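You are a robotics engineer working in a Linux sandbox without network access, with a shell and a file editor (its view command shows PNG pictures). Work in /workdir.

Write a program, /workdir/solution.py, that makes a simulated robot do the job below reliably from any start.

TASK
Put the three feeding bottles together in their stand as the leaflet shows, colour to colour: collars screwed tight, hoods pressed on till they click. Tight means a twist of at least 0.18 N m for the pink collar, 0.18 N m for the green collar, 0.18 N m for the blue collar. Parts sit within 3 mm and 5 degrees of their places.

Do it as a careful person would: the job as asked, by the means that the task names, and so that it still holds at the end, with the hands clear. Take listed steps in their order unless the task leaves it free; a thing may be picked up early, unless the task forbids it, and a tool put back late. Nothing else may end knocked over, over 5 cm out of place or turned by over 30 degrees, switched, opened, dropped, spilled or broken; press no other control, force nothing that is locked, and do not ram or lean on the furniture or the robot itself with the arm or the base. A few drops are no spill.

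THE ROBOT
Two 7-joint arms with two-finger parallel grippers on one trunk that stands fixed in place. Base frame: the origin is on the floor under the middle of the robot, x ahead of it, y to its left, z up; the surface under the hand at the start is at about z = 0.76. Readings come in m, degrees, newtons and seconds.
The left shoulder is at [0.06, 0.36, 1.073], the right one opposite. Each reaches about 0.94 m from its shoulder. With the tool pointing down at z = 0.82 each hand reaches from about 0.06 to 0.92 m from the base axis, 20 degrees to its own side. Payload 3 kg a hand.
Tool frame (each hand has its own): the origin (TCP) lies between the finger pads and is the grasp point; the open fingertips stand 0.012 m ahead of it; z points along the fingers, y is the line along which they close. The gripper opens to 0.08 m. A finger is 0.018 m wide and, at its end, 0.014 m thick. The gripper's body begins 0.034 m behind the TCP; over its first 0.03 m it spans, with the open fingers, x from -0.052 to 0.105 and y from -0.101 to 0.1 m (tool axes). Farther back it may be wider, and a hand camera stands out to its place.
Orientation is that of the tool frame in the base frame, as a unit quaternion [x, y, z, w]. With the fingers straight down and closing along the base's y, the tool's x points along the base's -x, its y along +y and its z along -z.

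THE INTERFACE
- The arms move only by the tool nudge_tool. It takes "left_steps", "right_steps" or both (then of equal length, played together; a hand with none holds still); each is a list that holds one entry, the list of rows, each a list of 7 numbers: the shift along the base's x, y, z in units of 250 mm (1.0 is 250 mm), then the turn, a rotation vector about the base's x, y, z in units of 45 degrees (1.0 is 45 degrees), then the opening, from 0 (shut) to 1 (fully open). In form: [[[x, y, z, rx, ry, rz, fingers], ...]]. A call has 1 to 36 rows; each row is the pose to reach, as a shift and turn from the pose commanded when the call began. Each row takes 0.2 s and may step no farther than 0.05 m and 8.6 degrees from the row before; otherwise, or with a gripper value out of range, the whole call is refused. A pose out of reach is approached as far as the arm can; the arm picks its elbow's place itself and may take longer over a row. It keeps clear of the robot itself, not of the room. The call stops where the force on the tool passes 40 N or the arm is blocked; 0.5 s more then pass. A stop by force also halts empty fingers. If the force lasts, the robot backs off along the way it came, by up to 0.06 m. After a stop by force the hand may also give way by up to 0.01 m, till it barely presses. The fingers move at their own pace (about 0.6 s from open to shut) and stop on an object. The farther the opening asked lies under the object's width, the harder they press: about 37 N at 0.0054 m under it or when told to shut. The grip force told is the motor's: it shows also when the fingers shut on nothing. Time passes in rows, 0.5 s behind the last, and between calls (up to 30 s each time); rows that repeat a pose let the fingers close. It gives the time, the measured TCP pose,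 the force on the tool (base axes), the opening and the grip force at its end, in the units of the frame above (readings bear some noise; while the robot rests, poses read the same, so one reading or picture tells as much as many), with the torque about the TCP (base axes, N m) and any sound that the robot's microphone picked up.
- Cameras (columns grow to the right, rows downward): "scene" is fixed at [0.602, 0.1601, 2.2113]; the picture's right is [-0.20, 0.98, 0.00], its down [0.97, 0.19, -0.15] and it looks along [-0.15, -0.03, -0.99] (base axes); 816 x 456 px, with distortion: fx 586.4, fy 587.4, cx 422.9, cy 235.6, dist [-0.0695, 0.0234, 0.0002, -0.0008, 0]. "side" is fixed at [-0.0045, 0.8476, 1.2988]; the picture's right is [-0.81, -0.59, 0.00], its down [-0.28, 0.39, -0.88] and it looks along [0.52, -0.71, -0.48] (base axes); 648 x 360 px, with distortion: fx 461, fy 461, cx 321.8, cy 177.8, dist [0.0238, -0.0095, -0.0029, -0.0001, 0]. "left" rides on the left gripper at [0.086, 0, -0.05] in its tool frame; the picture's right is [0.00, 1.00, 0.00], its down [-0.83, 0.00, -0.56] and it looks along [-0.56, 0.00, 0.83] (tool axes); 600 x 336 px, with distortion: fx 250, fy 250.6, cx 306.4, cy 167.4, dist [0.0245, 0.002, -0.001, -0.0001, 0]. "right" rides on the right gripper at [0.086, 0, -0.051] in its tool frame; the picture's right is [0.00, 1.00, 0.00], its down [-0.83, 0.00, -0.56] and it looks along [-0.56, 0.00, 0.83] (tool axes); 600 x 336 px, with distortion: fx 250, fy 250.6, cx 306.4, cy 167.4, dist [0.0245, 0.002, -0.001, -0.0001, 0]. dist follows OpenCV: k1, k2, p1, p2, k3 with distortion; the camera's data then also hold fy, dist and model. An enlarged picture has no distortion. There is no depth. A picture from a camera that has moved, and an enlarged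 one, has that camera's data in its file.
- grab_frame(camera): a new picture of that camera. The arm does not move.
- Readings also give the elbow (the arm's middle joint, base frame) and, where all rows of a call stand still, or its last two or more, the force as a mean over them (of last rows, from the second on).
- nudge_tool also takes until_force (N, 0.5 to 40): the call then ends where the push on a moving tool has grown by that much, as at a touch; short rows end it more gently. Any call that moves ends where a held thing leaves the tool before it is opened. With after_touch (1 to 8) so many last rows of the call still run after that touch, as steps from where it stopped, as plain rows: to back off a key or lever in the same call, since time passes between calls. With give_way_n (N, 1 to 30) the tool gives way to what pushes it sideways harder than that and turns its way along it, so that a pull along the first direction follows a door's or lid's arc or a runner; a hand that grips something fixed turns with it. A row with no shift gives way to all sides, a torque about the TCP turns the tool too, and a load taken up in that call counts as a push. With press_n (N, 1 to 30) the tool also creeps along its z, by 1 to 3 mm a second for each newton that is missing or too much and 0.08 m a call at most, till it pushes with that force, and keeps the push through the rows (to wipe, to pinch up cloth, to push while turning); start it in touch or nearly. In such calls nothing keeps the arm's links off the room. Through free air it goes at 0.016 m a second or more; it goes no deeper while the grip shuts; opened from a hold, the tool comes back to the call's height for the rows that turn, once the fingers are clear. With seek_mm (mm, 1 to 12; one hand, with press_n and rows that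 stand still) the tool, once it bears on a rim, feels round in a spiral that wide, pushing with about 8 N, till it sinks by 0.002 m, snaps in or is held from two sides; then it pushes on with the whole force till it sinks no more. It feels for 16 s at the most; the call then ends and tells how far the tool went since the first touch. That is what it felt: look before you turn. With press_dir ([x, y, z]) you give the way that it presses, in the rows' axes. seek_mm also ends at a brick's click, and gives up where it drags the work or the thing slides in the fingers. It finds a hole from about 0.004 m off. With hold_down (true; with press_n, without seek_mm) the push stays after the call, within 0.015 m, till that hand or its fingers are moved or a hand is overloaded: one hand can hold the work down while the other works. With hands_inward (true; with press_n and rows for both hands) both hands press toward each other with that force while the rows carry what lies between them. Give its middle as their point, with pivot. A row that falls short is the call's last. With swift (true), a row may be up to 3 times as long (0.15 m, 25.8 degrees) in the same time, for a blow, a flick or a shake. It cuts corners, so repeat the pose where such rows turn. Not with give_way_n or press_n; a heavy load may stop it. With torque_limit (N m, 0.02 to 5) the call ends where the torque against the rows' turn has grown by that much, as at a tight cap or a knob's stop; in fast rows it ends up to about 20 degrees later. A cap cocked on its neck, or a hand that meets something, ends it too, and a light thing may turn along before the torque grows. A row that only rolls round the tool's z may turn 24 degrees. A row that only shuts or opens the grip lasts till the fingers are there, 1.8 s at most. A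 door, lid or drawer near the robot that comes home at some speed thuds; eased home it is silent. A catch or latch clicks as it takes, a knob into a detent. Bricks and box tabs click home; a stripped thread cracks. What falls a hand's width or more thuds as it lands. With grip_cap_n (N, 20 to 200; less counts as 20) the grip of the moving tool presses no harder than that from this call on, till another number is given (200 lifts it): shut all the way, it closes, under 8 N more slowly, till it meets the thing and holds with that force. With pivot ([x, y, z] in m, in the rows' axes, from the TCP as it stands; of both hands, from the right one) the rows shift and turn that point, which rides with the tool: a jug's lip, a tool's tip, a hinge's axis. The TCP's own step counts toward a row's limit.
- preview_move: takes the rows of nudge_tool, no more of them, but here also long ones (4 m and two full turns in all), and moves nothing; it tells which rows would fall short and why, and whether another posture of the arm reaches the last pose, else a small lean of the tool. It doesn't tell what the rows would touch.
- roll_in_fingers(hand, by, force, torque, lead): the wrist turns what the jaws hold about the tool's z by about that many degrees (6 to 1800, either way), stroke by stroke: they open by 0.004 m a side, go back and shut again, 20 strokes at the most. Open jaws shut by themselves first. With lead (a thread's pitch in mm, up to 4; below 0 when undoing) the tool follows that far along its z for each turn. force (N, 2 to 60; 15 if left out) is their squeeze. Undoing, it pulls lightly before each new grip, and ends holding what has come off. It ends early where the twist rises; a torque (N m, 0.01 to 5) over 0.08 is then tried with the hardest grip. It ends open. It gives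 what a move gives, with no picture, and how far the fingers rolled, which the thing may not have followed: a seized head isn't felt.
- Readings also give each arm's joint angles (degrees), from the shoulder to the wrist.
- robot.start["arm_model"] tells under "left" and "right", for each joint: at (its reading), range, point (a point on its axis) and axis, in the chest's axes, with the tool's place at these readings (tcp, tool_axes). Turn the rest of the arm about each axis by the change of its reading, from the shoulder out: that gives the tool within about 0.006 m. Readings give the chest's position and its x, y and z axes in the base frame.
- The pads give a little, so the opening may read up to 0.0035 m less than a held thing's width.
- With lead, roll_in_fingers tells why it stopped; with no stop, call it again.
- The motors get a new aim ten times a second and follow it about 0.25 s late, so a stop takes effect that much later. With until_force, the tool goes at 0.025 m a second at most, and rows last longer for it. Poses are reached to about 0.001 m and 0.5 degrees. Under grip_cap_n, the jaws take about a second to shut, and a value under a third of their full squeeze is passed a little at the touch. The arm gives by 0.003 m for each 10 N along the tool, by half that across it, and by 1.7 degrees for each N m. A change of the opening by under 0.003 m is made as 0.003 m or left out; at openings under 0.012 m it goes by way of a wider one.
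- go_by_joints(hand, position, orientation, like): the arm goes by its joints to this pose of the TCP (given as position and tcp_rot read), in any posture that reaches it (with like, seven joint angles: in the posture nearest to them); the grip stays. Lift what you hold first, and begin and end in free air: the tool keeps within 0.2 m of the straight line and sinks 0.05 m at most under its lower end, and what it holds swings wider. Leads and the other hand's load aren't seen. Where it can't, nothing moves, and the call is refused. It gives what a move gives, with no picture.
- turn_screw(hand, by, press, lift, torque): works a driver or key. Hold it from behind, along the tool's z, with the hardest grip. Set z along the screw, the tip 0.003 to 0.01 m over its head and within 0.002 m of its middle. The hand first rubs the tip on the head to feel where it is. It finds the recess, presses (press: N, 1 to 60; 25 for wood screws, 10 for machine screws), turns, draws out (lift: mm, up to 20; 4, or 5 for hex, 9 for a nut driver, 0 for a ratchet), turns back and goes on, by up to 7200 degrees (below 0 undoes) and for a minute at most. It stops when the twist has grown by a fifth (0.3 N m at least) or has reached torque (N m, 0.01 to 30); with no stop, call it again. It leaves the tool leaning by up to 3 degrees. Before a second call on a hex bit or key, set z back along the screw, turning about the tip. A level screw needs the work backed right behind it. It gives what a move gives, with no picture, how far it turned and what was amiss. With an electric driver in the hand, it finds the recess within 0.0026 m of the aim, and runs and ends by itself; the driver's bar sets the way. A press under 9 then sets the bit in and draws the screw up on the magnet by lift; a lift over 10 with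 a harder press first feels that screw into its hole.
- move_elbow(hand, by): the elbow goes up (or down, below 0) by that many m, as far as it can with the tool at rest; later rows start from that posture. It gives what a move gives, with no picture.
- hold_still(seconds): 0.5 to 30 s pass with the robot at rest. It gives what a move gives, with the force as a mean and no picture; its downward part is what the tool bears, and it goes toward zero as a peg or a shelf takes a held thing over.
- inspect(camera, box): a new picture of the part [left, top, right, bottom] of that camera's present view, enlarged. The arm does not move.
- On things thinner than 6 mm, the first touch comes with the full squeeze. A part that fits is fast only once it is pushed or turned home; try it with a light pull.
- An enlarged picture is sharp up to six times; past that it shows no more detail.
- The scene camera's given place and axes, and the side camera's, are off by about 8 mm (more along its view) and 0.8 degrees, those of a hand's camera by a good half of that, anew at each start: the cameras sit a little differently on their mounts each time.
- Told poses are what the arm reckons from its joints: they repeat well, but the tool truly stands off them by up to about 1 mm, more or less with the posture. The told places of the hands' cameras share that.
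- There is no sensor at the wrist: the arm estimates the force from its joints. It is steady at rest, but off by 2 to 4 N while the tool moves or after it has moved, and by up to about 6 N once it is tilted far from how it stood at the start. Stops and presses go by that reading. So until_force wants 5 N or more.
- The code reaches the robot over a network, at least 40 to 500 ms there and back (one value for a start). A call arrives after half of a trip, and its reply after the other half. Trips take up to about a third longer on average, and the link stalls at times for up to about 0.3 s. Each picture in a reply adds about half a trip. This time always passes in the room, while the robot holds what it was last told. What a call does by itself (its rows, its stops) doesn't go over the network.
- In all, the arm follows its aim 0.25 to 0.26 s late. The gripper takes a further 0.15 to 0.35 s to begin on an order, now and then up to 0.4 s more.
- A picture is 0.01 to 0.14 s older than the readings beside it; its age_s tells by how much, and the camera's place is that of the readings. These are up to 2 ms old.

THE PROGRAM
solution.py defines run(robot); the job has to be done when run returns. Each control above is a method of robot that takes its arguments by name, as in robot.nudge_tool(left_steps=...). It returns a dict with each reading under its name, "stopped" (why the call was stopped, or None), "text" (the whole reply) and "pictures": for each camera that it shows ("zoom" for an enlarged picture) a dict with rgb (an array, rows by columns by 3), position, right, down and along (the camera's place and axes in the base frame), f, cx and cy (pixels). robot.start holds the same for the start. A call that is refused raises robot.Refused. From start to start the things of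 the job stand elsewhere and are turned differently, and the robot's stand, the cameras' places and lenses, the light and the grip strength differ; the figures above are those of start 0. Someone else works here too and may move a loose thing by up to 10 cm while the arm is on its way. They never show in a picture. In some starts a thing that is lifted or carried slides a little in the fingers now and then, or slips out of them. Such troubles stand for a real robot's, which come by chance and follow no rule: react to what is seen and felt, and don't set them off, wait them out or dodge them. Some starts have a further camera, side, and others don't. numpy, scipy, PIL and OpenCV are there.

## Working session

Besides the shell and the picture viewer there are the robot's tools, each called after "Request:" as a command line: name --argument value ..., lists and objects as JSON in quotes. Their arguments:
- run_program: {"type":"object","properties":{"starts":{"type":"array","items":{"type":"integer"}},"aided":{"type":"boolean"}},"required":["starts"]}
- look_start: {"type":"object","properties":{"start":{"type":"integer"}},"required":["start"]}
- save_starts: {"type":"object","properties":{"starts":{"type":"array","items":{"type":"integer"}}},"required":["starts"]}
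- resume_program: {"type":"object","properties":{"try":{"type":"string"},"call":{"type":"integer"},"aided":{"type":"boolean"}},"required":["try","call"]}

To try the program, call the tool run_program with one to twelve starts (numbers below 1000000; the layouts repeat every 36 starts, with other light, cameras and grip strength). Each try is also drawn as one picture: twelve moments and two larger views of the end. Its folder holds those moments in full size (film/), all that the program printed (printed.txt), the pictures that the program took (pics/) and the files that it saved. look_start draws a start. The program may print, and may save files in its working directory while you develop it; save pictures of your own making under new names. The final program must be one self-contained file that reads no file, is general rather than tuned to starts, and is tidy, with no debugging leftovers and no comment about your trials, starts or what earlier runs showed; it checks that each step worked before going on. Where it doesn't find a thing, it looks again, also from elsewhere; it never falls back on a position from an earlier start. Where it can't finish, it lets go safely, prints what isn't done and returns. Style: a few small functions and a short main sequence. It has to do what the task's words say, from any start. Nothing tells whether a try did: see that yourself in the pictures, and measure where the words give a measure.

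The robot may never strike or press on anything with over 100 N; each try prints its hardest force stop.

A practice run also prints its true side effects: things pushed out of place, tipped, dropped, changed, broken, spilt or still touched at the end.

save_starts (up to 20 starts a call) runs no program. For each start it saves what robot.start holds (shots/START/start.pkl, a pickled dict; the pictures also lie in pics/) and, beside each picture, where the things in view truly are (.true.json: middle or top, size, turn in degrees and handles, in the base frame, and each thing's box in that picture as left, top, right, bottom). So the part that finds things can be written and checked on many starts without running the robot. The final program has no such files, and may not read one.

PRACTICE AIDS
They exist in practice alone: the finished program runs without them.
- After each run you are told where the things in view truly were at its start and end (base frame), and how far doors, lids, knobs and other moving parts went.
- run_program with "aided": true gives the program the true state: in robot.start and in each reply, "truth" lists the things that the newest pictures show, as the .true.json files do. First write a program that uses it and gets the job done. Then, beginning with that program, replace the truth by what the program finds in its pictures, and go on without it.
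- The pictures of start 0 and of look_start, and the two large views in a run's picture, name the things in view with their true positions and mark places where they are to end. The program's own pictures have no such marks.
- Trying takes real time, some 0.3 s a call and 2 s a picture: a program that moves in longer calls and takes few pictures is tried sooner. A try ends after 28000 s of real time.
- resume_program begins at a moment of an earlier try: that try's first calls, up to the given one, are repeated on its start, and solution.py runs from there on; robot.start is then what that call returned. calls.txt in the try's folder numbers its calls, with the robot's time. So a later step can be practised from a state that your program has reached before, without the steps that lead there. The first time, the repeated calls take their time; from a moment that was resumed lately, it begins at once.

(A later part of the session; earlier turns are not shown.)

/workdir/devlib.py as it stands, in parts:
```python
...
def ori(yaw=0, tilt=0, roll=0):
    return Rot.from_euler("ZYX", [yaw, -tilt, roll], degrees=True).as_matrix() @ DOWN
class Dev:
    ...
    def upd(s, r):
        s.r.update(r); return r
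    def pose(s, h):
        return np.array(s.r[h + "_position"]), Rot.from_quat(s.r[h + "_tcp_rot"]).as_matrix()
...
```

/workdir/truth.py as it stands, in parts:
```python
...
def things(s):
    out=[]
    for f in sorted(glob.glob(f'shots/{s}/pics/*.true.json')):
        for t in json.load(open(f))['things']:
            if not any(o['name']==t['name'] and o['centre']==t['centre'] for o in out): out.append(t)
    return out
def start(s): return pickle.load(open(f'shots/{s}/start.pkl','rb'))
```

View /workdir/v/a.png

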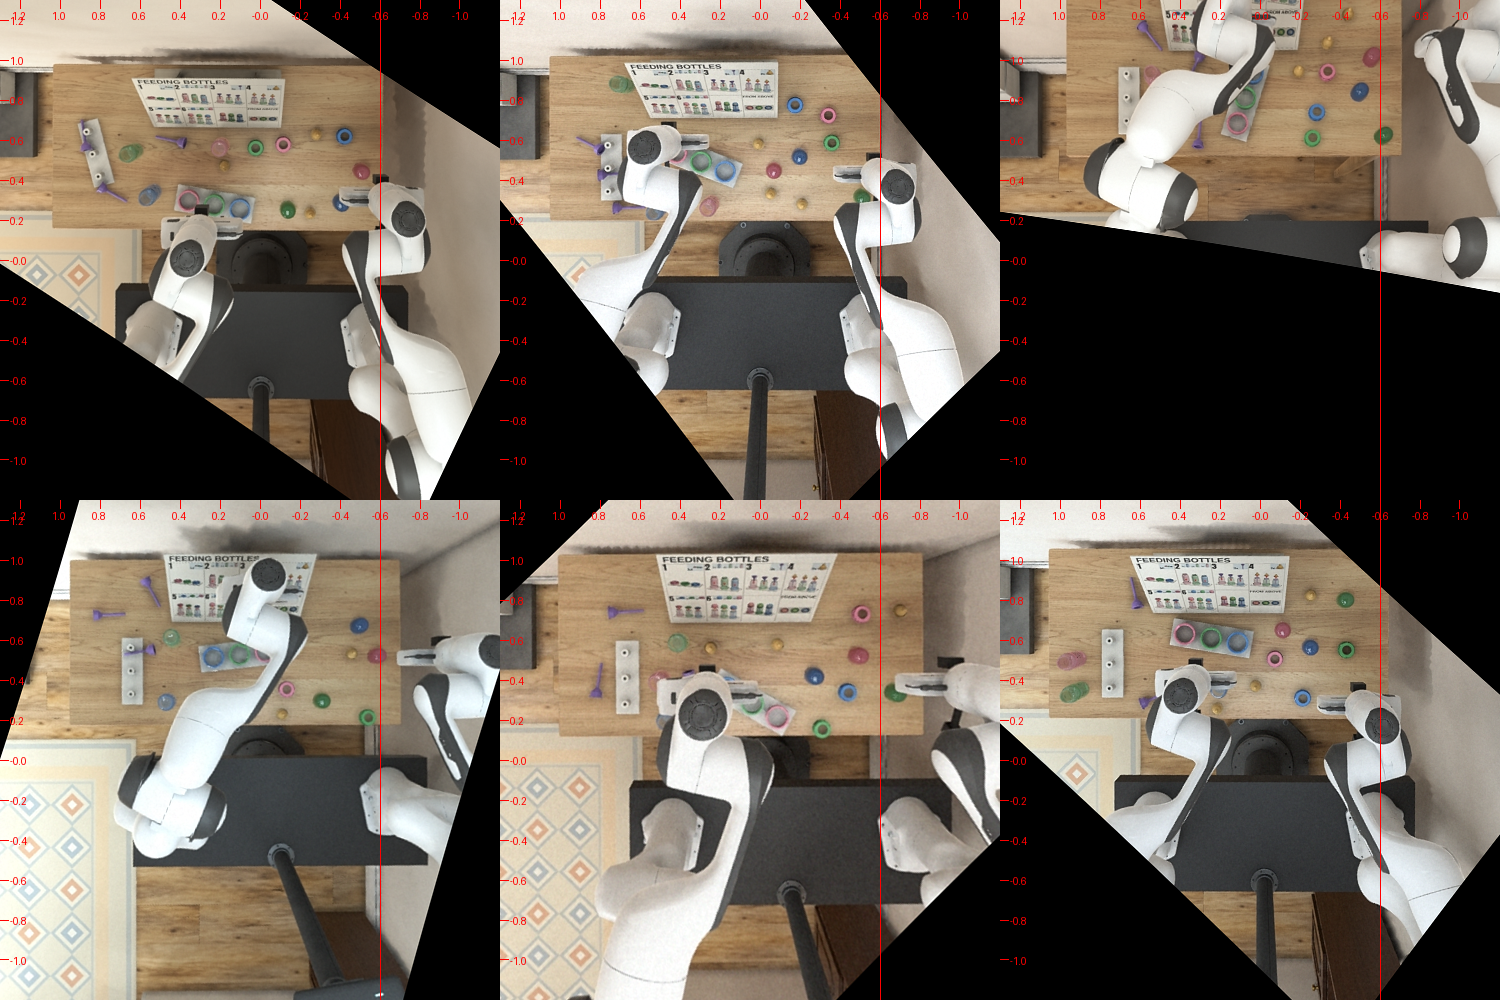

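```bash
cd /workdir && ls && cat src/a_head.py src/e_chain.py
```

```text
devlib.py
exp.py
mont.py
pic.py
pics
runs
shots
solution.py
src
start0
truth.py
v
"""Assemble three feeding bottles in their stand: bottles, vent tubes, teats, collars, hoods."""
import itertools
from dataclasses import dataclass, field, replace

import cv2
import numpy as np
from scipy.spatial import cKDTree
from scipy.spatial.transform import Rotation

TABLE = 0.76
UP = np.array([0.0, 0.0, 1.0])
COLOURS = ("pink", "green", "blue")


def unit(v):
    return v / np.linalg.norm(v, axis=-1, keepdims=True)


def turn(vector):
    """Rotation matrix of a rotation vector in radians."""
    return Rotation.from_rotvec(vector).as_matrix()


def heading(degrees):
    return np.array([np.cos(np.radians(degrees)), np.sin(np.radians(degrees)), 0.0])


def pointing(yaw, tilt=0.0):
    """Tool axes with the fingers down, leant forward by tilt and then turned by yaw (degrees)."""
    return Rotation.from_euler("ZY", [yaw, -tilt], degrees=True).as_matrix() @ np.diag([-1.0, 1.0, -1.0])


class Chain:
    """Kinematics of one arm, for many postures at once (joint angles in radians)."""

    def __init__(self, model, chest):
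        self.at, (self.low, self.high) = np.radians(model["at"]), np.radians(model["range"]).T
        self.points, self.axes = np.array(model["point"]) + chest, unit(np.array(model["axis"]))
        self.tcp, self.tool = np.array(model["tcp"]) + chest, np.array(model["tool_axes"]).T
        self.cross = [np.cross(np.eye(3), axis) for axis in self.axes]

    def forward(self, q):
        """Points and axes of the joints, and place and axes of the tool."""
        R, t = np.tile(np.eye(3), (len(q), 1, 1)), np.zeros((len(q), 3))
        points, axes = [], []
        for angle, point, axis, K in zip((q - self.at).T[:, :, None, None], self.points, self.axes, self.cross):
            points.append(R @ point + t)
            axes.append(R @ axis)
            R = R @ (np.eye(3) + np.sin(angle) * K + (1 - np.cos(angle)) * (K @ K))
            t = points[-1] - R @ point
        return np.stack(points, 1), np.stack(axes, 1), R @ self.tcp + t, R @ self.tool

    def refine(self, q, places, frames, steps=30):
        """Postures near q that reach the poses, drawn toward a raised elbow; and which of them do reach."""
        low, high = self.low + 0.12, self.high - 0.12
        low[3] = 0.75
        for step in range(steps + 1):
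            points, axes, tcp, R = self.forward(q)
            spin = Rotation.from_matrix(frames @ R.transpose(0, 2, 1)).as_rotvec()
            miss = np.concatenate([places - tcp, 0.3 * spin], 1)
            if step == steps:
                return q, np.linalg.norm(miss, axis=1) < 0.001
            J = np.concatenate([np.cross(axes, tcp[:, None] - points), 0.3 * axes], 2)
            stiff = np.full(q.shape, 0.004 if step < steps - 8 else 0.0002) + 5.0 * ((q <= low) | (q >= high)) * (step % 3 > 0)
            pull = np.zeros(q.shape)
            if step < steps - 8:
                stiff[:, 2] += 0.02
                pull[:, 2] = -0.02 * q[:, 2]
            change = np.linalg.solve(J @ J.transpose(0, 2, 1) + stiff[:, :, None] * np.eye(7),
                                     J @ miss[:, :, None] + pull[:, :, None])[:, :, 0]
            q = np.clip(q + change / np.maximum(1, np.abs(change).max(1, keepdims=True) / 0.5), low, high)

    def strain(self, q):
        """How awkward postures are: elbow swung aside, wrist twisted, joints near their ends."""
        near_end = np.maximum(0, 0.45 - np.minimum(q - self.low, self.high - q))
        return q[..., 2] ** 2 + 0.1 * q[..., 4] ** 2 + 4 * (near_end ** 2).sum(-1) + 0.3 * np.maximum(0, 1.1 - q[..., 3])

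    def inverse(self, places, frames):
        """The easiest posture for each pose, and its strain (infinite where it is out of reach)."""
        middle = (self.low[6] + self.high[6]) / 2
        seeds = np.array([[0, 0.2, 0, 1.9, twist, 1.0, middle + roll] for twist in (-1.2, 1.2) for roll in (-1.9, 0, 1.9)])
        reach = places - 0.2 * frames[:, :, 2] - self.points[0]
        q = np.tile(seeds, (len(places), 1, 1))
        q[:, :, 0] = (self.axes[0, 2] * np.arctan2(reach[:, 1], reach[:, 0]))[:, None]
        q, reached = self.refine(q.reshape(-1, 7), places.repeat(len(seeds), 0), frames.repeat(len(seeds), 0))
        strain = np.where(reached, self.strain(q), np.inf).reshape(len(places), -1)
        return q.reshape(len(places), -1, 7)[np.arange(len(places)), strain.argmin(1)], strain.min(1)
```

```bash
cd /workdir && cat devlib.py truth.py pic.py mont.py; ls runs; ls shots/0 shots/0/pics; cat shots/0/pics/000_scene.true.json | head -c 3000
```

```text
import numpy as np, pickle
from scipy.spatial.transform import Rotation as Rot
DOWN = np.diag([-1.0, 1.0, -1.0])
def ori(yaw=0, tilt=0, roll=0):
    return Rot.from_euler("ZYX", [yaw, -tilt, roll], degrees=True).as_matrix() @ DOWN
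class Dev:
    def __init__(s, robot):
        s.robot = robot; s.r = dict(robot.start); s.grip = {"left": 1.0, "right": 1.0}
        for h in s.grip:
            if s.r.get(h+"_grasp_force",0) > 5: s.grip[h]=0.0
            else: s.grip[h]=min(1,s.r.get(h+"_gripper_width",.08)/.08)
    def upd(s, r):
        s.r.update(r); return r
    def pose(s, h):
        return np.array(s.r[h + "_position"]), Rot.from_quat(s.r[h + "_tcp_rot"]).as_matrix()
    def show(s, h, tag=""):
        r = s.r
        print(tag, "t", r["clock"], r[h + "_position"], "F", r[h + "_contact_force"], "T", r[h + "_wrist_torque"], "w", r[h + "_gripper_width"], r[h + "_grasp_force"], "stop:", r["stopped"],
              [l for l in r["text"].split("\n") if not l.startswith(("left", "right", "chest", "clock"))])
    def move(s, h, p=None, R=None, grip=None, step=0.035, turn=7.0, hold=0, spin=None, **kw):
        p0, R0 = s.pose(h)
        p = p0 if p is None else np.array(p, float); R = R0 if R is None else R
        if grip is not None: s.grip[h] = grip
        rv = Rot.from_matrix(R @ R0.T).as_rotvec(degrees=True)
        if spin is not None: rv = np.array([0, 0, spin], float)
        n = int(max(1, np.ceil(np.linalg.norm(p - p0) / step), np.ceil(np.linalg.norm(rv) / turn)))
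        if n + hold > 36:
            s.move(h, (p + p0) / 2, Rot.from_rotvec(rv / 2, degrees=True).as_matrix() @ R0, step=step, turn=turn, **kw)
            if s.r["stopped"]: return s.r
            return s.move(h, p, R, step=step, turn=turn, hold=hold, **kw)
        rows = [[*map(float, (p - p0) / 0.25 * min(1, k / n)), *map(float, rv / 45 * min(1, k / n)), s.grip[h]] for k in range(1, n + 1 + hold)]
        return s.upd(s.robot.nudge_tool(**{h + "_steps": [rows]}, **kw))
    def jaw(s, h, width, **kw):
        s.grip[h] = width / 0.08
        return s.upd(s.robot.nudge_tool(**{h + "_steps": [[[0, 0, 0, 0, 0, 0, s.grip[h]]] * 2]}, **kw))
    def cam(s, name):
        if name in ("left", "right"):
            p, R = s.pose(name); c = dict(s.robot.start["pictures"].get(name) or dict(f=250, cx=306.4, cy=167.4))
            c.update(position=p + R @ [0.086, 0, -0.05], right=R @ [0, 1, 0], down=R @ [-0.825, 0, -0.565], along=R @ [-0.565, 0, 0.825])
            return c, (600, 336)
        c = s.robot.start["pictures"][name]; return c, c["rgb"].shape[1::-1]
    def zoom(s, name, P, radius):
        c, (W, H) = s.cam(name)
        d = np.array(P) - c["position"]; z = d @ c["along"]
        u = c["cx"] + c["f"] * (d @ c["right"]) / z; v = c["cy"] + c["f"] * (d @ c["down"]) / z; r = c["f"] * radius / z
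        box = [int(max(0, u - r)), int(max(0, v - r)), int(min(W, u + r)), int(min(H, v + r))]
        return s.robot.inspect(camera=name, box=box)["pictures"]["zoom"]
import json,glob,pickle,numpy as np
def things(s):
    out=[]
    for f in sorted(glob.glob(f'shots/{s}/pics/*.true.json')):
        for t in json.load(open(f))['things']:
            if not any(o['name']==t['name'] and o['centre']==t['centre'] for o in out): out.append(t)
    return out
def start(s): return pickle.load(open(f'shots/{s}/start.pkl','rb'))
import json, numpy as np, cv2
from PIL import Image
def load(path):
    c = json.load(open(path[:-4] + '.json'))
    for k in ('position', 'right', 'down', 'along', 'dist'):
        if k in c: c[k] = np.array(c[k], float)
    c['rgb'] = np.array(Image.open(path).convert('RGB')); return c
def proj(c, P):
    d = np.asarray(P, float) - c['position']; z = d @ c['along']; x = d @ c['right'] / z; y = d @ c['down'] / z
    if 'dist' in c:
        k1, k2, p1, p2, k3 = c['dist']; r = x*x + y*y; g = 1 + k1*r + k2*r*r
        x, y = x*g + 2*p1*x*y + p2*(r + 2*x*x), y*g + p1*(r + 2*y*y) + 2*p2*x*y
    return np.stack([c['cx'] + c['f']*x, c['cy'] + c.get('fy', c['f'])*y], -1)
def ray(c, uv):
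    K = np.array([[c['f'], 0, c['cx']], [0, c.get('fy', c['f']), c['cy']], [0, 0, 1]])
    x, y = cv2.undistortPoints(np.array([[uv]], float), K, c.get('dist', np.zeros(5)))[0, 0]
    return x*c['right'] + y*c['down'] + c['along']
def onz(c, uv, z):
    r = ray(c, uv); return c['position'] + r*(z - c['position'][2])/r[2]
def tri(views):
    A = np.zeros((3, 3)); b = np.zeros(3)
    for c, uv in views:
        r = ray(c, uv); r /= np.linalg.norm(r); M = np.eye(3) - np.outer(r, r); A += M; b += M @ c['position']
    return np.linalg.solve(A, b)
def ortho(c, z, x0, x1, y0, y1, res):
    X, Y = np.meshgrid(np.arange(x1, x0, -res), np.arange(y1, y0, -res), indexing='ij')
    uv = proj(c, np.stack([X, Y, np.full_like(X, z)], -1)).astype(np.float32)
    return cv2.remap(c['rgb'], uv[..., 0], uv[..., 1], cv2.INTER_CUBIC)
import sys
from PIL import Image, ImageDraw
out, cols, size = sys.argv[1], int(sys.argv[2]), int(sys.argv[3]); files = sys.argv[4:]
ims = [Image.open(f).convert('RGB') for f in files]
ims = [i.resize((size, round(i.height*size/i.width)), Image.LANCZOS) for i in ims]
h = max(i.height for i in ims); rows = -(-len(ims)//cols)
W = Image.new('RGB', (cols*size, rows*h))
for k, (i, f) in enumerate(zip(ims, files)):
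    ImageDraw.Draw(i).text((3, 3), f.split('/')[-1][:-4], fill=(255, 0, 0)); W.paste(i, (k % cols*size, k//cols*h))
W.save(out)
002_start1
004_start0
005_start0
006_start0
007_start0
008_start0
009_start0
010_start0
011_start0
012_start0
013_start0
014_start0
015_start0
shots/0:
pics
start.pkl

shots/0/pics:
000_left.json
000_left.png
000_left.true.json
000_right.json
000_right.png
000_right.true.json
000_scene.json
000_scene.png
000_scene.true.json
000_side.json
000_side.png
000_side.true.json
{"time_s": 0.0, "things": [{"name": "bottle stand", "centre": [0.559, 0.127, 0.776], "size": [0.26, 0.088, 0.032], "yaw": -82.0, "tilt": 0, "foot_top_z": [0.76, 0.792], "box": [363, 276, 471, 317]}, {"name": "pink feeding bottle", "centre": [0.473, 0.332, 0.817], "size": [0.054, 0.054, 0.114], "yaw": 20.0, "tilt": 0, "foot_top_z": [0.76, 0.874], "box": [495, 263, 523, 289]}, {"name": "vent tube", "centre": [0.515, 0.51, 0.775], "size": [0.04, 0.038, 0.102], "yaw": -39.0, "tilt": 77, "foot_top_z": [0.745, 0.805], "box": [556, 287, 589, 325]}, {"name": "teat", "centre": [0.42, -0.057, 0.782], "size": [0.04, 0.04, 0.044], "yaw": 159.0, "tilt": 0, "foot_top_z": [0.76, 0.804], "box": [348, 219, 363, 235]}, {"name": "green feeding bottle", "centre": [0.429, 0.214, 0.817], "size": [0.054, 0.054, 0.114], "yaw": -25.0, "tilt": 0, "foot_top_z": [0.76, 0.874], "box": [470, 244, 476, 253]}, {"name": "vent tube", "centre": [0.34, 0.366, 0.768], "size": [0.04, 0.038, 0.102], "yaw": -126.0, "tilt": 78, "foot_top_z": [0.739, 0.797], "box": [509, 214, 543, 247]}, {"name": "teat", "centre": [0.386, -0.186, 0.782], "size": [0.04, 0.04, 0.044], "yaw": 40.0, "tilt": 0, "foot_top_z": [0.76, 0.804], "box": [300, 196, 317, 211]}, {"name": "blue feeding bottle", "centre": [0.418, 0.554, 0.817], "size": [0.054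, 0.054, 0.114], "yaw": 87.0, "tilt": 0, "foot_top_z": [0.76, 0.874], "box": [587, 259, 621, 284]}, {"name": "vent tube", "centre": [0.581, 0.341, 0.771], "size": [0.04, 0.038, 0.102], "yaw": 146.0, "tilt": 81, "foot_top_z": [0.745, 0.798], "box": [486, 306, 523, 343]}, {"name": "teat", "centre": [0.517, -0.048, 0.782], "size": [0.04, 0.04, 0.044], "yaw": 172.0, "tilt": 0, "foot_top_z": [0.76, 0.804], "box": [343, 258, 359, 274]}, {"name": "pink collar", "centre": [0.703, -0.19, 0.769], "size": [0.054, 0.054, 0.019], "yaw": 179.0, "tilt": 0, "foot_top_z": [0.76, 0.779], "box": [267, 318, 290, 341]}, {"name": "pink hood", "centre": [0.401, -0.301, 0.785], "size": [0.054, 0.053, 0.05], "yaw": 138.0, "tilt": 0, "foot_top_z": [0.76, 0.809], "box": [250, 189, 274, 212]}, {"name": "green collar", "centre": [0.494, -0.148, 0.769], "size": [0.054, 0.054, 0.019], "yaw": -9.0, "tilt": 0, "foot_top_z": [0.76, 0.779], "box": [302, 238, 325, 260]}, {"name": "green hood", "centre": [0.656, -0.273, 0.785], "size": [0.054, 0.053, 0.05], "yaw": 33.0, "tilt": 0, "foot_top_z": [0.76, 0.809], "box": [237, 292, 262, 315]}, {"name": "blue collar", "centre": [0.407, 0.092, 0.769], "size": [0.054, 0.054, 0.019], "yaw": -75.0, "tilt": 0, "foot_top_z": [0.76, 0.779], "box": [405, 223, 423, 236]}, {"name": "blue hood", "centre": [0.578, -0.136, 0.785], "size": [0.054, 0.053, 0.05], "yaw": -48.0, "tilt": 0, "foot_top_z": [0.76, 0.809], "box": [299, 272, 322, 294]}]}
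```

View /workdir/start0/pics/000_scene.png

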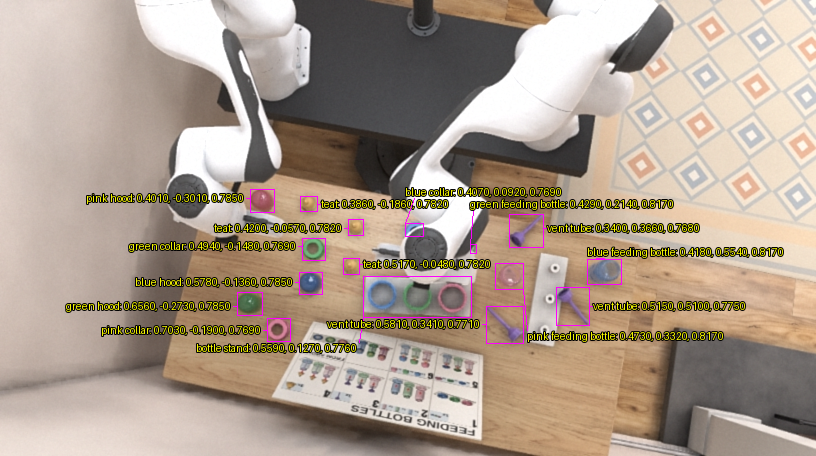

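View /workdir/start0/pics/000_side.png

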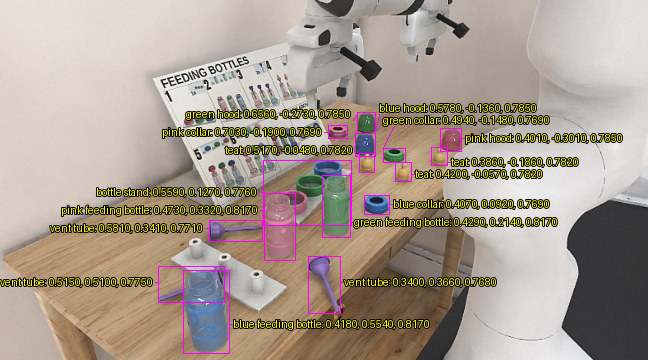

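```bash
cd /workdir && ls v | head -100; ls runs/007_start0/pics | head -80; python3 -c "
import truth,numpy as np
for s in range(36):
    st=truth.start(s)
    print(s, st['left_position'], st['right_position'], st['chest position'], list(st['pictures']))
"
```

```text
a.png
b.png
scenes0.png
scenes1.png
scenes2.png
000_left.json
000_left.png
000_right.json
000_right.png
000_scene.json
000_scene.png
000_side.json
000_side.png
008_zoom.json
008_zoom.png
013_zoom.json
013_zoom.png
017_zoom.json
017_zoom.png
019_zoom.json
019_zoom.png
026_left.json
026_left.png
027_zoom.json
027_zoom.png
031_zoom.json
031_zoom.png
033_zoom.json
033_zoom.png
039_zoom.json
039_zoom.png
040_zoom.json
040_zoom.png
050_zoom.json
050_zoom.png
051_zoom.json
051_zoom.png
056_zoom.json
056_zoom.png
064_zoom.json
064_zoom.png
065_zoom.json
065_zoom.png
068_zoom.json
068_zoom.png
0 [0.5037, 0.1375, 1.005] [0.4922, -0.2542, 1.0133] [0.0002, 0.0001, 1.0729] ['scene', 'right', 'left', 'side']
1 [0.6042, 0.2682, 1.0942] [0.6083, -0.2469, 1.0158] [-0.0001, -0.0, 1.073] ['scene', 'right', 'left', 'side']
2 [0.6335, 0.2152, 1.0338] [0.5621, -0.3305, 1.0909] [-0.0001, -0.0002, 1.073] ['scene', 'right', 'left', 'side']
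3 [0.4976, 0.1492, 1.0798] [0.5727, -0.2978, 1.0569] [0.0, 0.0, 1.073] ['scene', 'right', 'left', 'side']
4 [0.6452, 0.2646, 1.0724] [0.5785, -0.3002, 1.0141] [0.0, 0.0, 1.073] ['scene', 'right', 'left', 'side']
5 [0.613, 0.3112, 1.0402] [0.5985, -0.2851, 1.0012] [-0.0001, 0.0, 1.073] ['scene', 'right', 'left', 'side']
6 [0.6577, 0.2213, 1.0368] [0.5763, -0.3004, 1.0474] [-0.0001, 0.0001, 1.073] ['scene', 'right', 'left', 'side']
7 [0.5037, 0.1378, 1.0009] [0.573, -0.3566, 1.0418] [0.0001, -0.0, 1.0729] ['scene', 'right', 'left', 'side']
8 [0.5051, 0.0976, 1.0534] [0.5131, -0.365, 1.0881] [-0.0, 0.0002, 1.073] ['scene', 'right', 'left', 'side']
9 [0.5581, 0.236, 1.046] [0.6198, -0.2486, 1.0646] [0.0, 0.0001, 1.073] ['scene', 'right', 'left', 'side']
10 [0.483, 0.0508, 1.0209] [0.5369, -0.3256, 1.0611] [-0.0001, 0.0002, 1.0729] ['scene', 'right', 'left', 'side']
11 [0.6188, 0.2331, 1.0343] [0.6104, -0.2328, 1.0779] [0.0, -0.0, 1.073] ['scene', 'right', 'left', 'side']
12 [0.6305, 0.1404, 1.0311] [0.554, -0.3923, 1.1008] [0.0001, -0.0001, 1.0731] ['scene', 'right', 'left', 'side']
13 [0.5311, 0.1, 1.0417] [0.4895, -0.3128, 1.0258] [-0.0002, 0.0001, 1.0729] ['scene', 'right', 'left', 'side']
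14 [0.5305, 0.1527, 1.0372] [0.6038, -0.3351, 1.0416] [0.0, -0.0, 1.0732] ['scene', 'right', 'left', 'side']
15 [0.5545, 0.0028, 1.1079] [0.4839, -0.4656, 1.1001] [-0.0002, 0.0001, 1.0732] ['scene', 'right', 'left', 'side']
16 [0.5891, 0.1284, 1.0292] [0.4537, -0.2934, 1.0518] [0.0001, -0.0001, 1.0731] ['scene', 'right', 'left', 'side']
17 [0.5219, 0.0926, 1.1102] [0.5506, -0.3822, 1.0141] [-0.0, 0.0001, 1.0729] ['scene', 'right', 'left', 'side']
18 [0.6265, 0.1187, 1.1041] [0.4753, -0.3337, 1.0936] [0.0001, -0.0, 1.0729] ['scene', 'right', 'left', 'side']
19 [0.522, 0.2382, 1.0941] [0.5345, -0.241, 1.0938] [0.0, 0.0001, 1.0729] ['scene', 'right', 'left', 'side']
20 [0.567, 0.297, 1.0357] [0.5041, -0.23, 1.0119] [0.0002, 0.0001, 1.0731] ['scene', 'right', 'left', 'side']
21 [0.5737, 0.2488, 1.0288] [0.5366, -0.2452, 1.0864] [-0.0001, 0.0, 1.0731] ['scene', 'right', 'left', 'side']
22 [0.5781, 0.146, 1.007] [0.54, -0.3243, 1.0845] [0.0001, 0.0002, 1.073] ['scene', 'right', 'left', 'side']
23 [0.4722, 0.2589, 1.0076] [0.5718, -0.1017, 1.0782] [-0.0, -0.0, 1.0731] ['scene', 'right', 'left', 'side']
24 [0.4434, 0.324, 1.0817] [0.5619, -0.1288, 1.0839] [0.0002, -0.0001, 1.0729] ['scene', 'right', 'left', 'side']
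25 [0.6829, 0.1463, 1.0158] [0.4955, -0.3123, 1.0308] [-0.0001, 0.0, 1.073] ['scene', 'right', 'left', 'side']
26 [0.5543, 0.1772, 1.0252] [0.4927, -0.2285, 1.0207] [0.0002, -0.0001, 1.0731] ['scene', 'right', 'left', 'side']
27 [0.6313, 0.204, 1.0687] [0.6353, -0.2874, 1.0504] [-0.0001, 0.0, 1.073] ['scene', 'right', 'left', 'side']
28 [0.5778, 0.1894, 1.0875] [0.5719, -0.2343, 1.0779] [0.0, 0.0, 1.0733] ['scene', 'right', 'left', 'side']
29 [0.4812, 0.0608, 1.0259] [0.5706, -0.3211, 1.0308] [0.0, -0.0001, 1.073] ['scene', 'right', 'left', 'side']
30 [0.626, 0.1978, 1.0364] [0.4621, -0.2387, 1.0654] [0.0001, 0.0, 1.0729] ['scene', 'right', 'left', 'side']
31 [0.6526, 0.216, 1.0223] [0.4827, -0.3233, 1.0064] [-0.0001, -0.0002, 1.0731] ['scene', 'right', 'left', 'side']
32 [0.5229, 0.2314, 1.0841] [0.4711, -0.2571, 1.0289] [0.0001, 0.0001, 1.0732] ['scene', 'right', 'left', 'side']
33 [0.6433, 0.164, 1.0809] [0.5507, -0.3371, 1.002] [-0.0, 0.0, 1.0729] ['scene', 'right', 'left', 'side']
34 [0.4954, 0.2007, 1.0198] [0.6211, -0.2996, 1.0071] [0.0, 0.0, 1.073] ['scene', 'right', 'left', 'side']
35 [0.6259, 0.1286, 1.0979] [0.4852, -0.3392, 1.0537] [0.0, 0.0001, 1.0728] ['scene', 'right', 'left', 'side']
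```

```bash
cd /workdir && cat runs/007_start0/pics/026_left.json; echo; cat runs/007_start0/pics/027_zoom.json; echo; cat runs/007_start0/calls.txt | head -40; python3 -c "
import truth,pprint
st=truth.start(3)
pprint.pprint(st['arm_model']['right'],width=160,compact=True)
print({k:v for k,v in st['pictures']['left'].items() if k!='rgb'})
print([k for k in st])
"
```

```text
{"position": [0.4533, 0.2002, 0.9635], "right": [-0.1366, 0.9907, -0.0007], "down": [0.0881, 0.0127, 0.996], "along": [0.9867, 0.136, -0.0889], "f": 250.0, "cx": 306.4, "cy": 167.4, "fy": 250.6, "dist": [0.0245, 0.002, -0.001, -0.0001, 0], "model": "radial", "age_s": 0.043}
{"position": [-0.0045, 0.8476, 1.2988], "right": [-0.8079, -0.5894, 0.0], "down": [-0.2831, 0.388, -0.8771], "along": [0.5169, -0.7086, -0.4803], "f": 2047.9, "cx": 485.2, "cy": 358.1, "age_s": 0.092}
1 1.8 s nudge_tool
2 4.1 s nudge_tool
3 6.6 s nudge_tool
4 7.7 s nudge_tool
5 9.4 s nudge_tool
6 10.7 s nudge_tool
7 10.9 s inspect
8 13.2 s nudge_tool
9 14.7 s nudge_tool
10 16.2 s nudge_tool
11 16.4 s inspect
12 19.0 s nudge_tool
13 20.8 s nudge_tool
14 21.0 s inspect
15 23.2 s nudge_tool
16 23.4 s inspect
17 25.2 s nudge_tool
18 27.4 s nudge_tool
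19 31.0 s nudge_tool
20 33.0 s nudge_tool
21 33.2 s grab_frame
22 33.4 s inspect
23 35.4 s nudge_tool
24 36.5 s nudge_tool
25 36.8 s inspect
26 38.3 s nudge_tool
27 38.5 s inspect
28 39.7 s nudge_tool
29 42.1 s nudge_tool
30 45.4 s nudge_tool
31 46.7 s nudge_tool
32 46.9 s inspect
33 47.2 s inspect
34 49.4 s nudge_tool
35 52.0 s nudge_tool
36 54.5 s nudge_tool
37 56.4 s nudge_tool
38 58.7 s nudge_tool
39 59.8 s nudge_tool
40 60.0 s inspect
{'at': [3.85, -4.4, 3.03, 125.92, 0.24, 58.51, 6.67],
 'axis': [[0.0, 0.0, 1.0], [-0.0672, 0.9977, 0.0], [-0.0765, -0.0052, 0.9971], [-0.1196, 0.9928, -0.004], [0.8465, 0.0999, -0.523], [-0.1175, 0.9931, -0.0005],
          [-0.0006, -0.0006, -1.0]],
 'point': [[0.06, -0.36, 0.0], [0.06, -0.36, 0.0], [0.0358, -0.3616, 0.3151], [0.1175, -0.3518, 0.3214], [0.4853, -0.308, 0.1909], [0.4853, -0.308, 0.1909],
           [0.5727, -0.2977, 0.0838]],
 'range': [[-164.0, 164.0], [-99.0, 99.0], [-164.0, 164.0], [6.0, 174.0], [-164.0, 164.0], [-33.0, 179.0], [-209.0, 119.0]],
 'slides': [False, False, False, False, False, False, False],
 'tcp': [0.5726, -0.2977, -0.0162],
 'tool_axes': [[-1.0, -0.0013, 0.0006], [-0.0013, 1.0, -0.0006], [-0.0006, -0.0006, -1.0]]}
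{'position': array([0.4116, 0.1489, 1.13  ]), 'right': array([0.0026, 1.    , 0.0043]), 'down': array([ 0.8261, -0.0046,  0.5634]), 'along': array([ 0.5634,  0.0022, -0.8261]), 'f': 250.0, 'cx': 306.4, 'cy': 167.4, 'fy': 250.6, 'dist': array([ 0.0245,  0.002 , -0.001 , -0.0001,  0.    ]), 'model': 'radial', 'age_s': 0.041}
['stopped', 'text', 'clock', 'left_position', 'left_tcp_rot', 'left_contact_force', 'left_wrist_torque', 'left_gripper_width', 'left_grasp_force', 'left_joint angles', 'left_elbow', 'right_position', 'right_tcp_rot', 'right_contact_force', 'right_wrist_torque', 'right_gripper_width', 'right_grasp_force', 'right_joint angles', 'right_elbow', 'chest position', 'chest axes', 'pictures', 'arm_model']
```

```bash
cd /workdir && python3 -c "
import truth,numpy as np
for s in range(36):
    T=truth.things(s)
    st=[t for t in T if 'stand' in t['name']]
    if not st: print(s,'no stand'); continue
    st=st[0]; c=np.array(st['centre'][:2]); a=np.radians(st['yaw']); d=np.array([np.cos(a),np.sin(a)])*.086
    rings=[c-d,c,c+d]
    dR=[np.linalg.norm(r-[.06,-.36]) for r in rings]; dL=[np.linalg.norm(r-[.06,.36]) for r in rings]
    far=[(t['name'][:8],round(min(np.linalg.norm(np.array(t['centre'][:2])-[.06,-.36]),np.linalg.norm(np.array(t['centre'][:2])-[.06,.36])),2)) for t in T if min(np.linalg.norm(np.array(t['centre'][:2])-[.06,-.36]),np.linalg.norm(np.array(t['centre'][:2])-[.06,.36]))>.74]
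    print(s,len(T),c,st['yaw'],np.round(dR,2),np.round(dL,2),far)
"
```

```text
0 16 [0.559 0.127] -82.0 [0.75 0.7  0.65] [0.51 0.55 0.6 ] []
1 16 [0.564 0.182] -103.0 [0.82 0.74 0.67] [0.53 0.53 0.55] []
2 16 [0.566 0.144] -86.0 [0.77 0.71 0.66] [0.52 0.55 0.59] []
3 16 [0.464 0.157] -99.0 [0.73 0.66 0.58] [0.43 0.45 0.49] []
4 16 [0.475 0.125] 83.0 [0.57 0.64 0.71] [0.52 0.48 0.45] []
5 16 [0.485 0.15 ] -90.0 [0.73 0.66 0.6 ] [0.44 0.47 0.52] []
6 16 [0.573 0.19 ] -111.0 [0.83 0.75 0.67] [0.55 0.54 0.54] [('green fe', np.float64(0.77))]
7 16 [0.523 0.199] -90.0 [0.79 0.73 0.66] [0.47 0.49 0.52] []
8 16 [0.656 0.104] -94.0 [0.82 0.76 0.7 ] [0.63 0.65 0.68] [('vent tub', np.float64(0.78)), ('teat', np.float64(0.76))]
9 16 [0.512 0.167] 94.0 [0.64 0.69 0.76] [0.54 0.49 0.46] []
10 16 [0.512 0.05 ] -172.0 [0.68 0.61 0.54] [0.61 0.55 0.49] []
11 16 [0.438 0.159] 92.0 [0.58 0.64 0.71] [0.48 0.43 0.39] []
12 16 [0.555 0.11 ] -17.0 [0.64 0.68 0.73] [0.47 0.55 0.64] [('teat', np.float64(0.78))]
13 16 [0.474 0.091] -93.0 [0.68 0.61 0.55] [0.46 0.49 0.54] []
14 16 [0.48  0.097] -89.0 [0.69 0.62 0.56] [0.45 0.5  0.55] []
15 16 [0.396 0.077] 25.0 [0.48 0.55 0.63] [0.41 0.44 0.48] []
16 16 [0.457 0.142] -93.0 [0.71 0.64 0.57] [0.42 0.45 0.5 ] []
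17 16 [0.623 0.088] -75.0 [0.76 0.72 0.69] [0.57 0.63 0.68] []
18 16 [0.508 0.139] 96.0 [0.62 0.67 0.73] [0.55 0.5  0.46] []
19 16 [0.429 0.119] 60.0 [0.52 0.6  0.69] [0.45 0.44 0.44] []
20 16 [0.58  0.164] -86.0 [0.8  0.74 0.68] [0.53 0.56 0.6 ] [('pink fee', np.float64(0.77))]
21 16 [0.533 0.062] -87.0 [0.69 0.63 0.58] [0.51 0.56 0.61] []
22 16 [0.583 0.153] -107.0 [0.81 0.73 0.66] [0.56 0.56 0.58] [('blue hoo', np.float64(0.78))]
23 16 [0.431 0.119] -91.0 [0.68 0.61 0.54] [0.4  0.44 0.49] []
24 16 [0.434 0.136] -91.0 [0.69 0.62 0.55] [0.4  0.44 0.48] []
25 16 [0.466 0.083] -102.0 [0.68 0.6  0.53] [0.47 0.49 0.53] []
26 16 [0.637 0.171] -99.0 [0.85 0.78 0.72] [0.6  0.61 0.63] [('teat', np.float64(0.75))]
27 16 [0.613 0.174] -91.0 [0.83 0.77 0.71] [0.56 0.58 0.61] [('vent tub', np.float64(0.75)), ('pink hoo', np.float64(0.75))]
28 16 [0.577 0.119] 88.0 [0.65 0.7  0.77] [0.61 0.57 0.54] [('blue hoo', np.float64(0.78))]
29 16 [0.528 0.112] -89.0 [0.73 0.66 0.61] [0.49 0.53 0.58] []
30 16 [0.435 0.1  ] -90.0 [0.66 0.59 0.53] [0.41 0.46 0.51] []
31 16 [0.543 0.088] -89.0 [0.72 0.66 0.6 ] [0.52 0.55 0.6 ] []
32 16 [0.482 0.151] -88.0 [0.73 0.66 0.6 ] [0.44 0.47 0.52] []
33 16 [0.523 0.035] -93.0 [0.67 0.61 0.55] [0.53 0.57 0.62] []
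34 16 [0.485 0.15 ] -90.0 [0.73 0.66 0.6 ] [0.44 0.47 0.52] []
35 16 [0.429 0.077] -102.0 [0.65 0.57 0.5 ] [0.44 0.47 0.51] []
```

```bash
cd /workdir && cat > exp.py <<'EOF'
import time
def both(d, tl, tr, Rl, Rr):
    rows = {}
    n = 1
    for h, p, R in (("left", tl, Rl), ("right", tr, Rr)):
        p0, R0 = d.pose(h)
        rv = Rot.from_matrix(R @ R0.T).as_rotvec(degrees=True)
        rows[h] = (np.array(p) - p0, rv)
        n = int(max(n, np.ceil(np.linalg.norm(np.array(p) - p0) / .045), np.ceil(np.linalg.norm(rv) / 8)))
    d.upd(d.robot.nudge_tool(**{h + "_steps": [[[*map(float, dp / .25 * k / n), *map(float, rv / 45 * k / n), 1.0] for k in range(1, n + 1)]] for h, (dp, rv) in rows.items()}))
    if d.r["stopped"]: print("stopped", d.r["stopped"])
def run(robot):
    d = Dev(robot)
    pl, Rl = d.pose("left"); pr, Rr = d.pose("right")
    both(d, [*pl[:2], 1.17], [*pr[:2], 1.17], Rl, Rr)
    R = ori(0, -10)
    log = []
    for tl, tr in (([.52, .16, 1.17], [.45, -.28, 1.17]), ([.40, .48, 1.17], [.36, -.03, 1.17])):
        both(d, tl, tr, R, R)
        for h in ("left", "right"):
            robot.inspect(camera=h, box=[0, 0, 600, 336])
            log.append((h, d.pose(h), d.r[h + "_joint angles"]))
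    pickle.dump(log, open("log.pkl", "wb"))
EOF
cat devlib.py exp.py > solution.py
```

```text
(no output)
```

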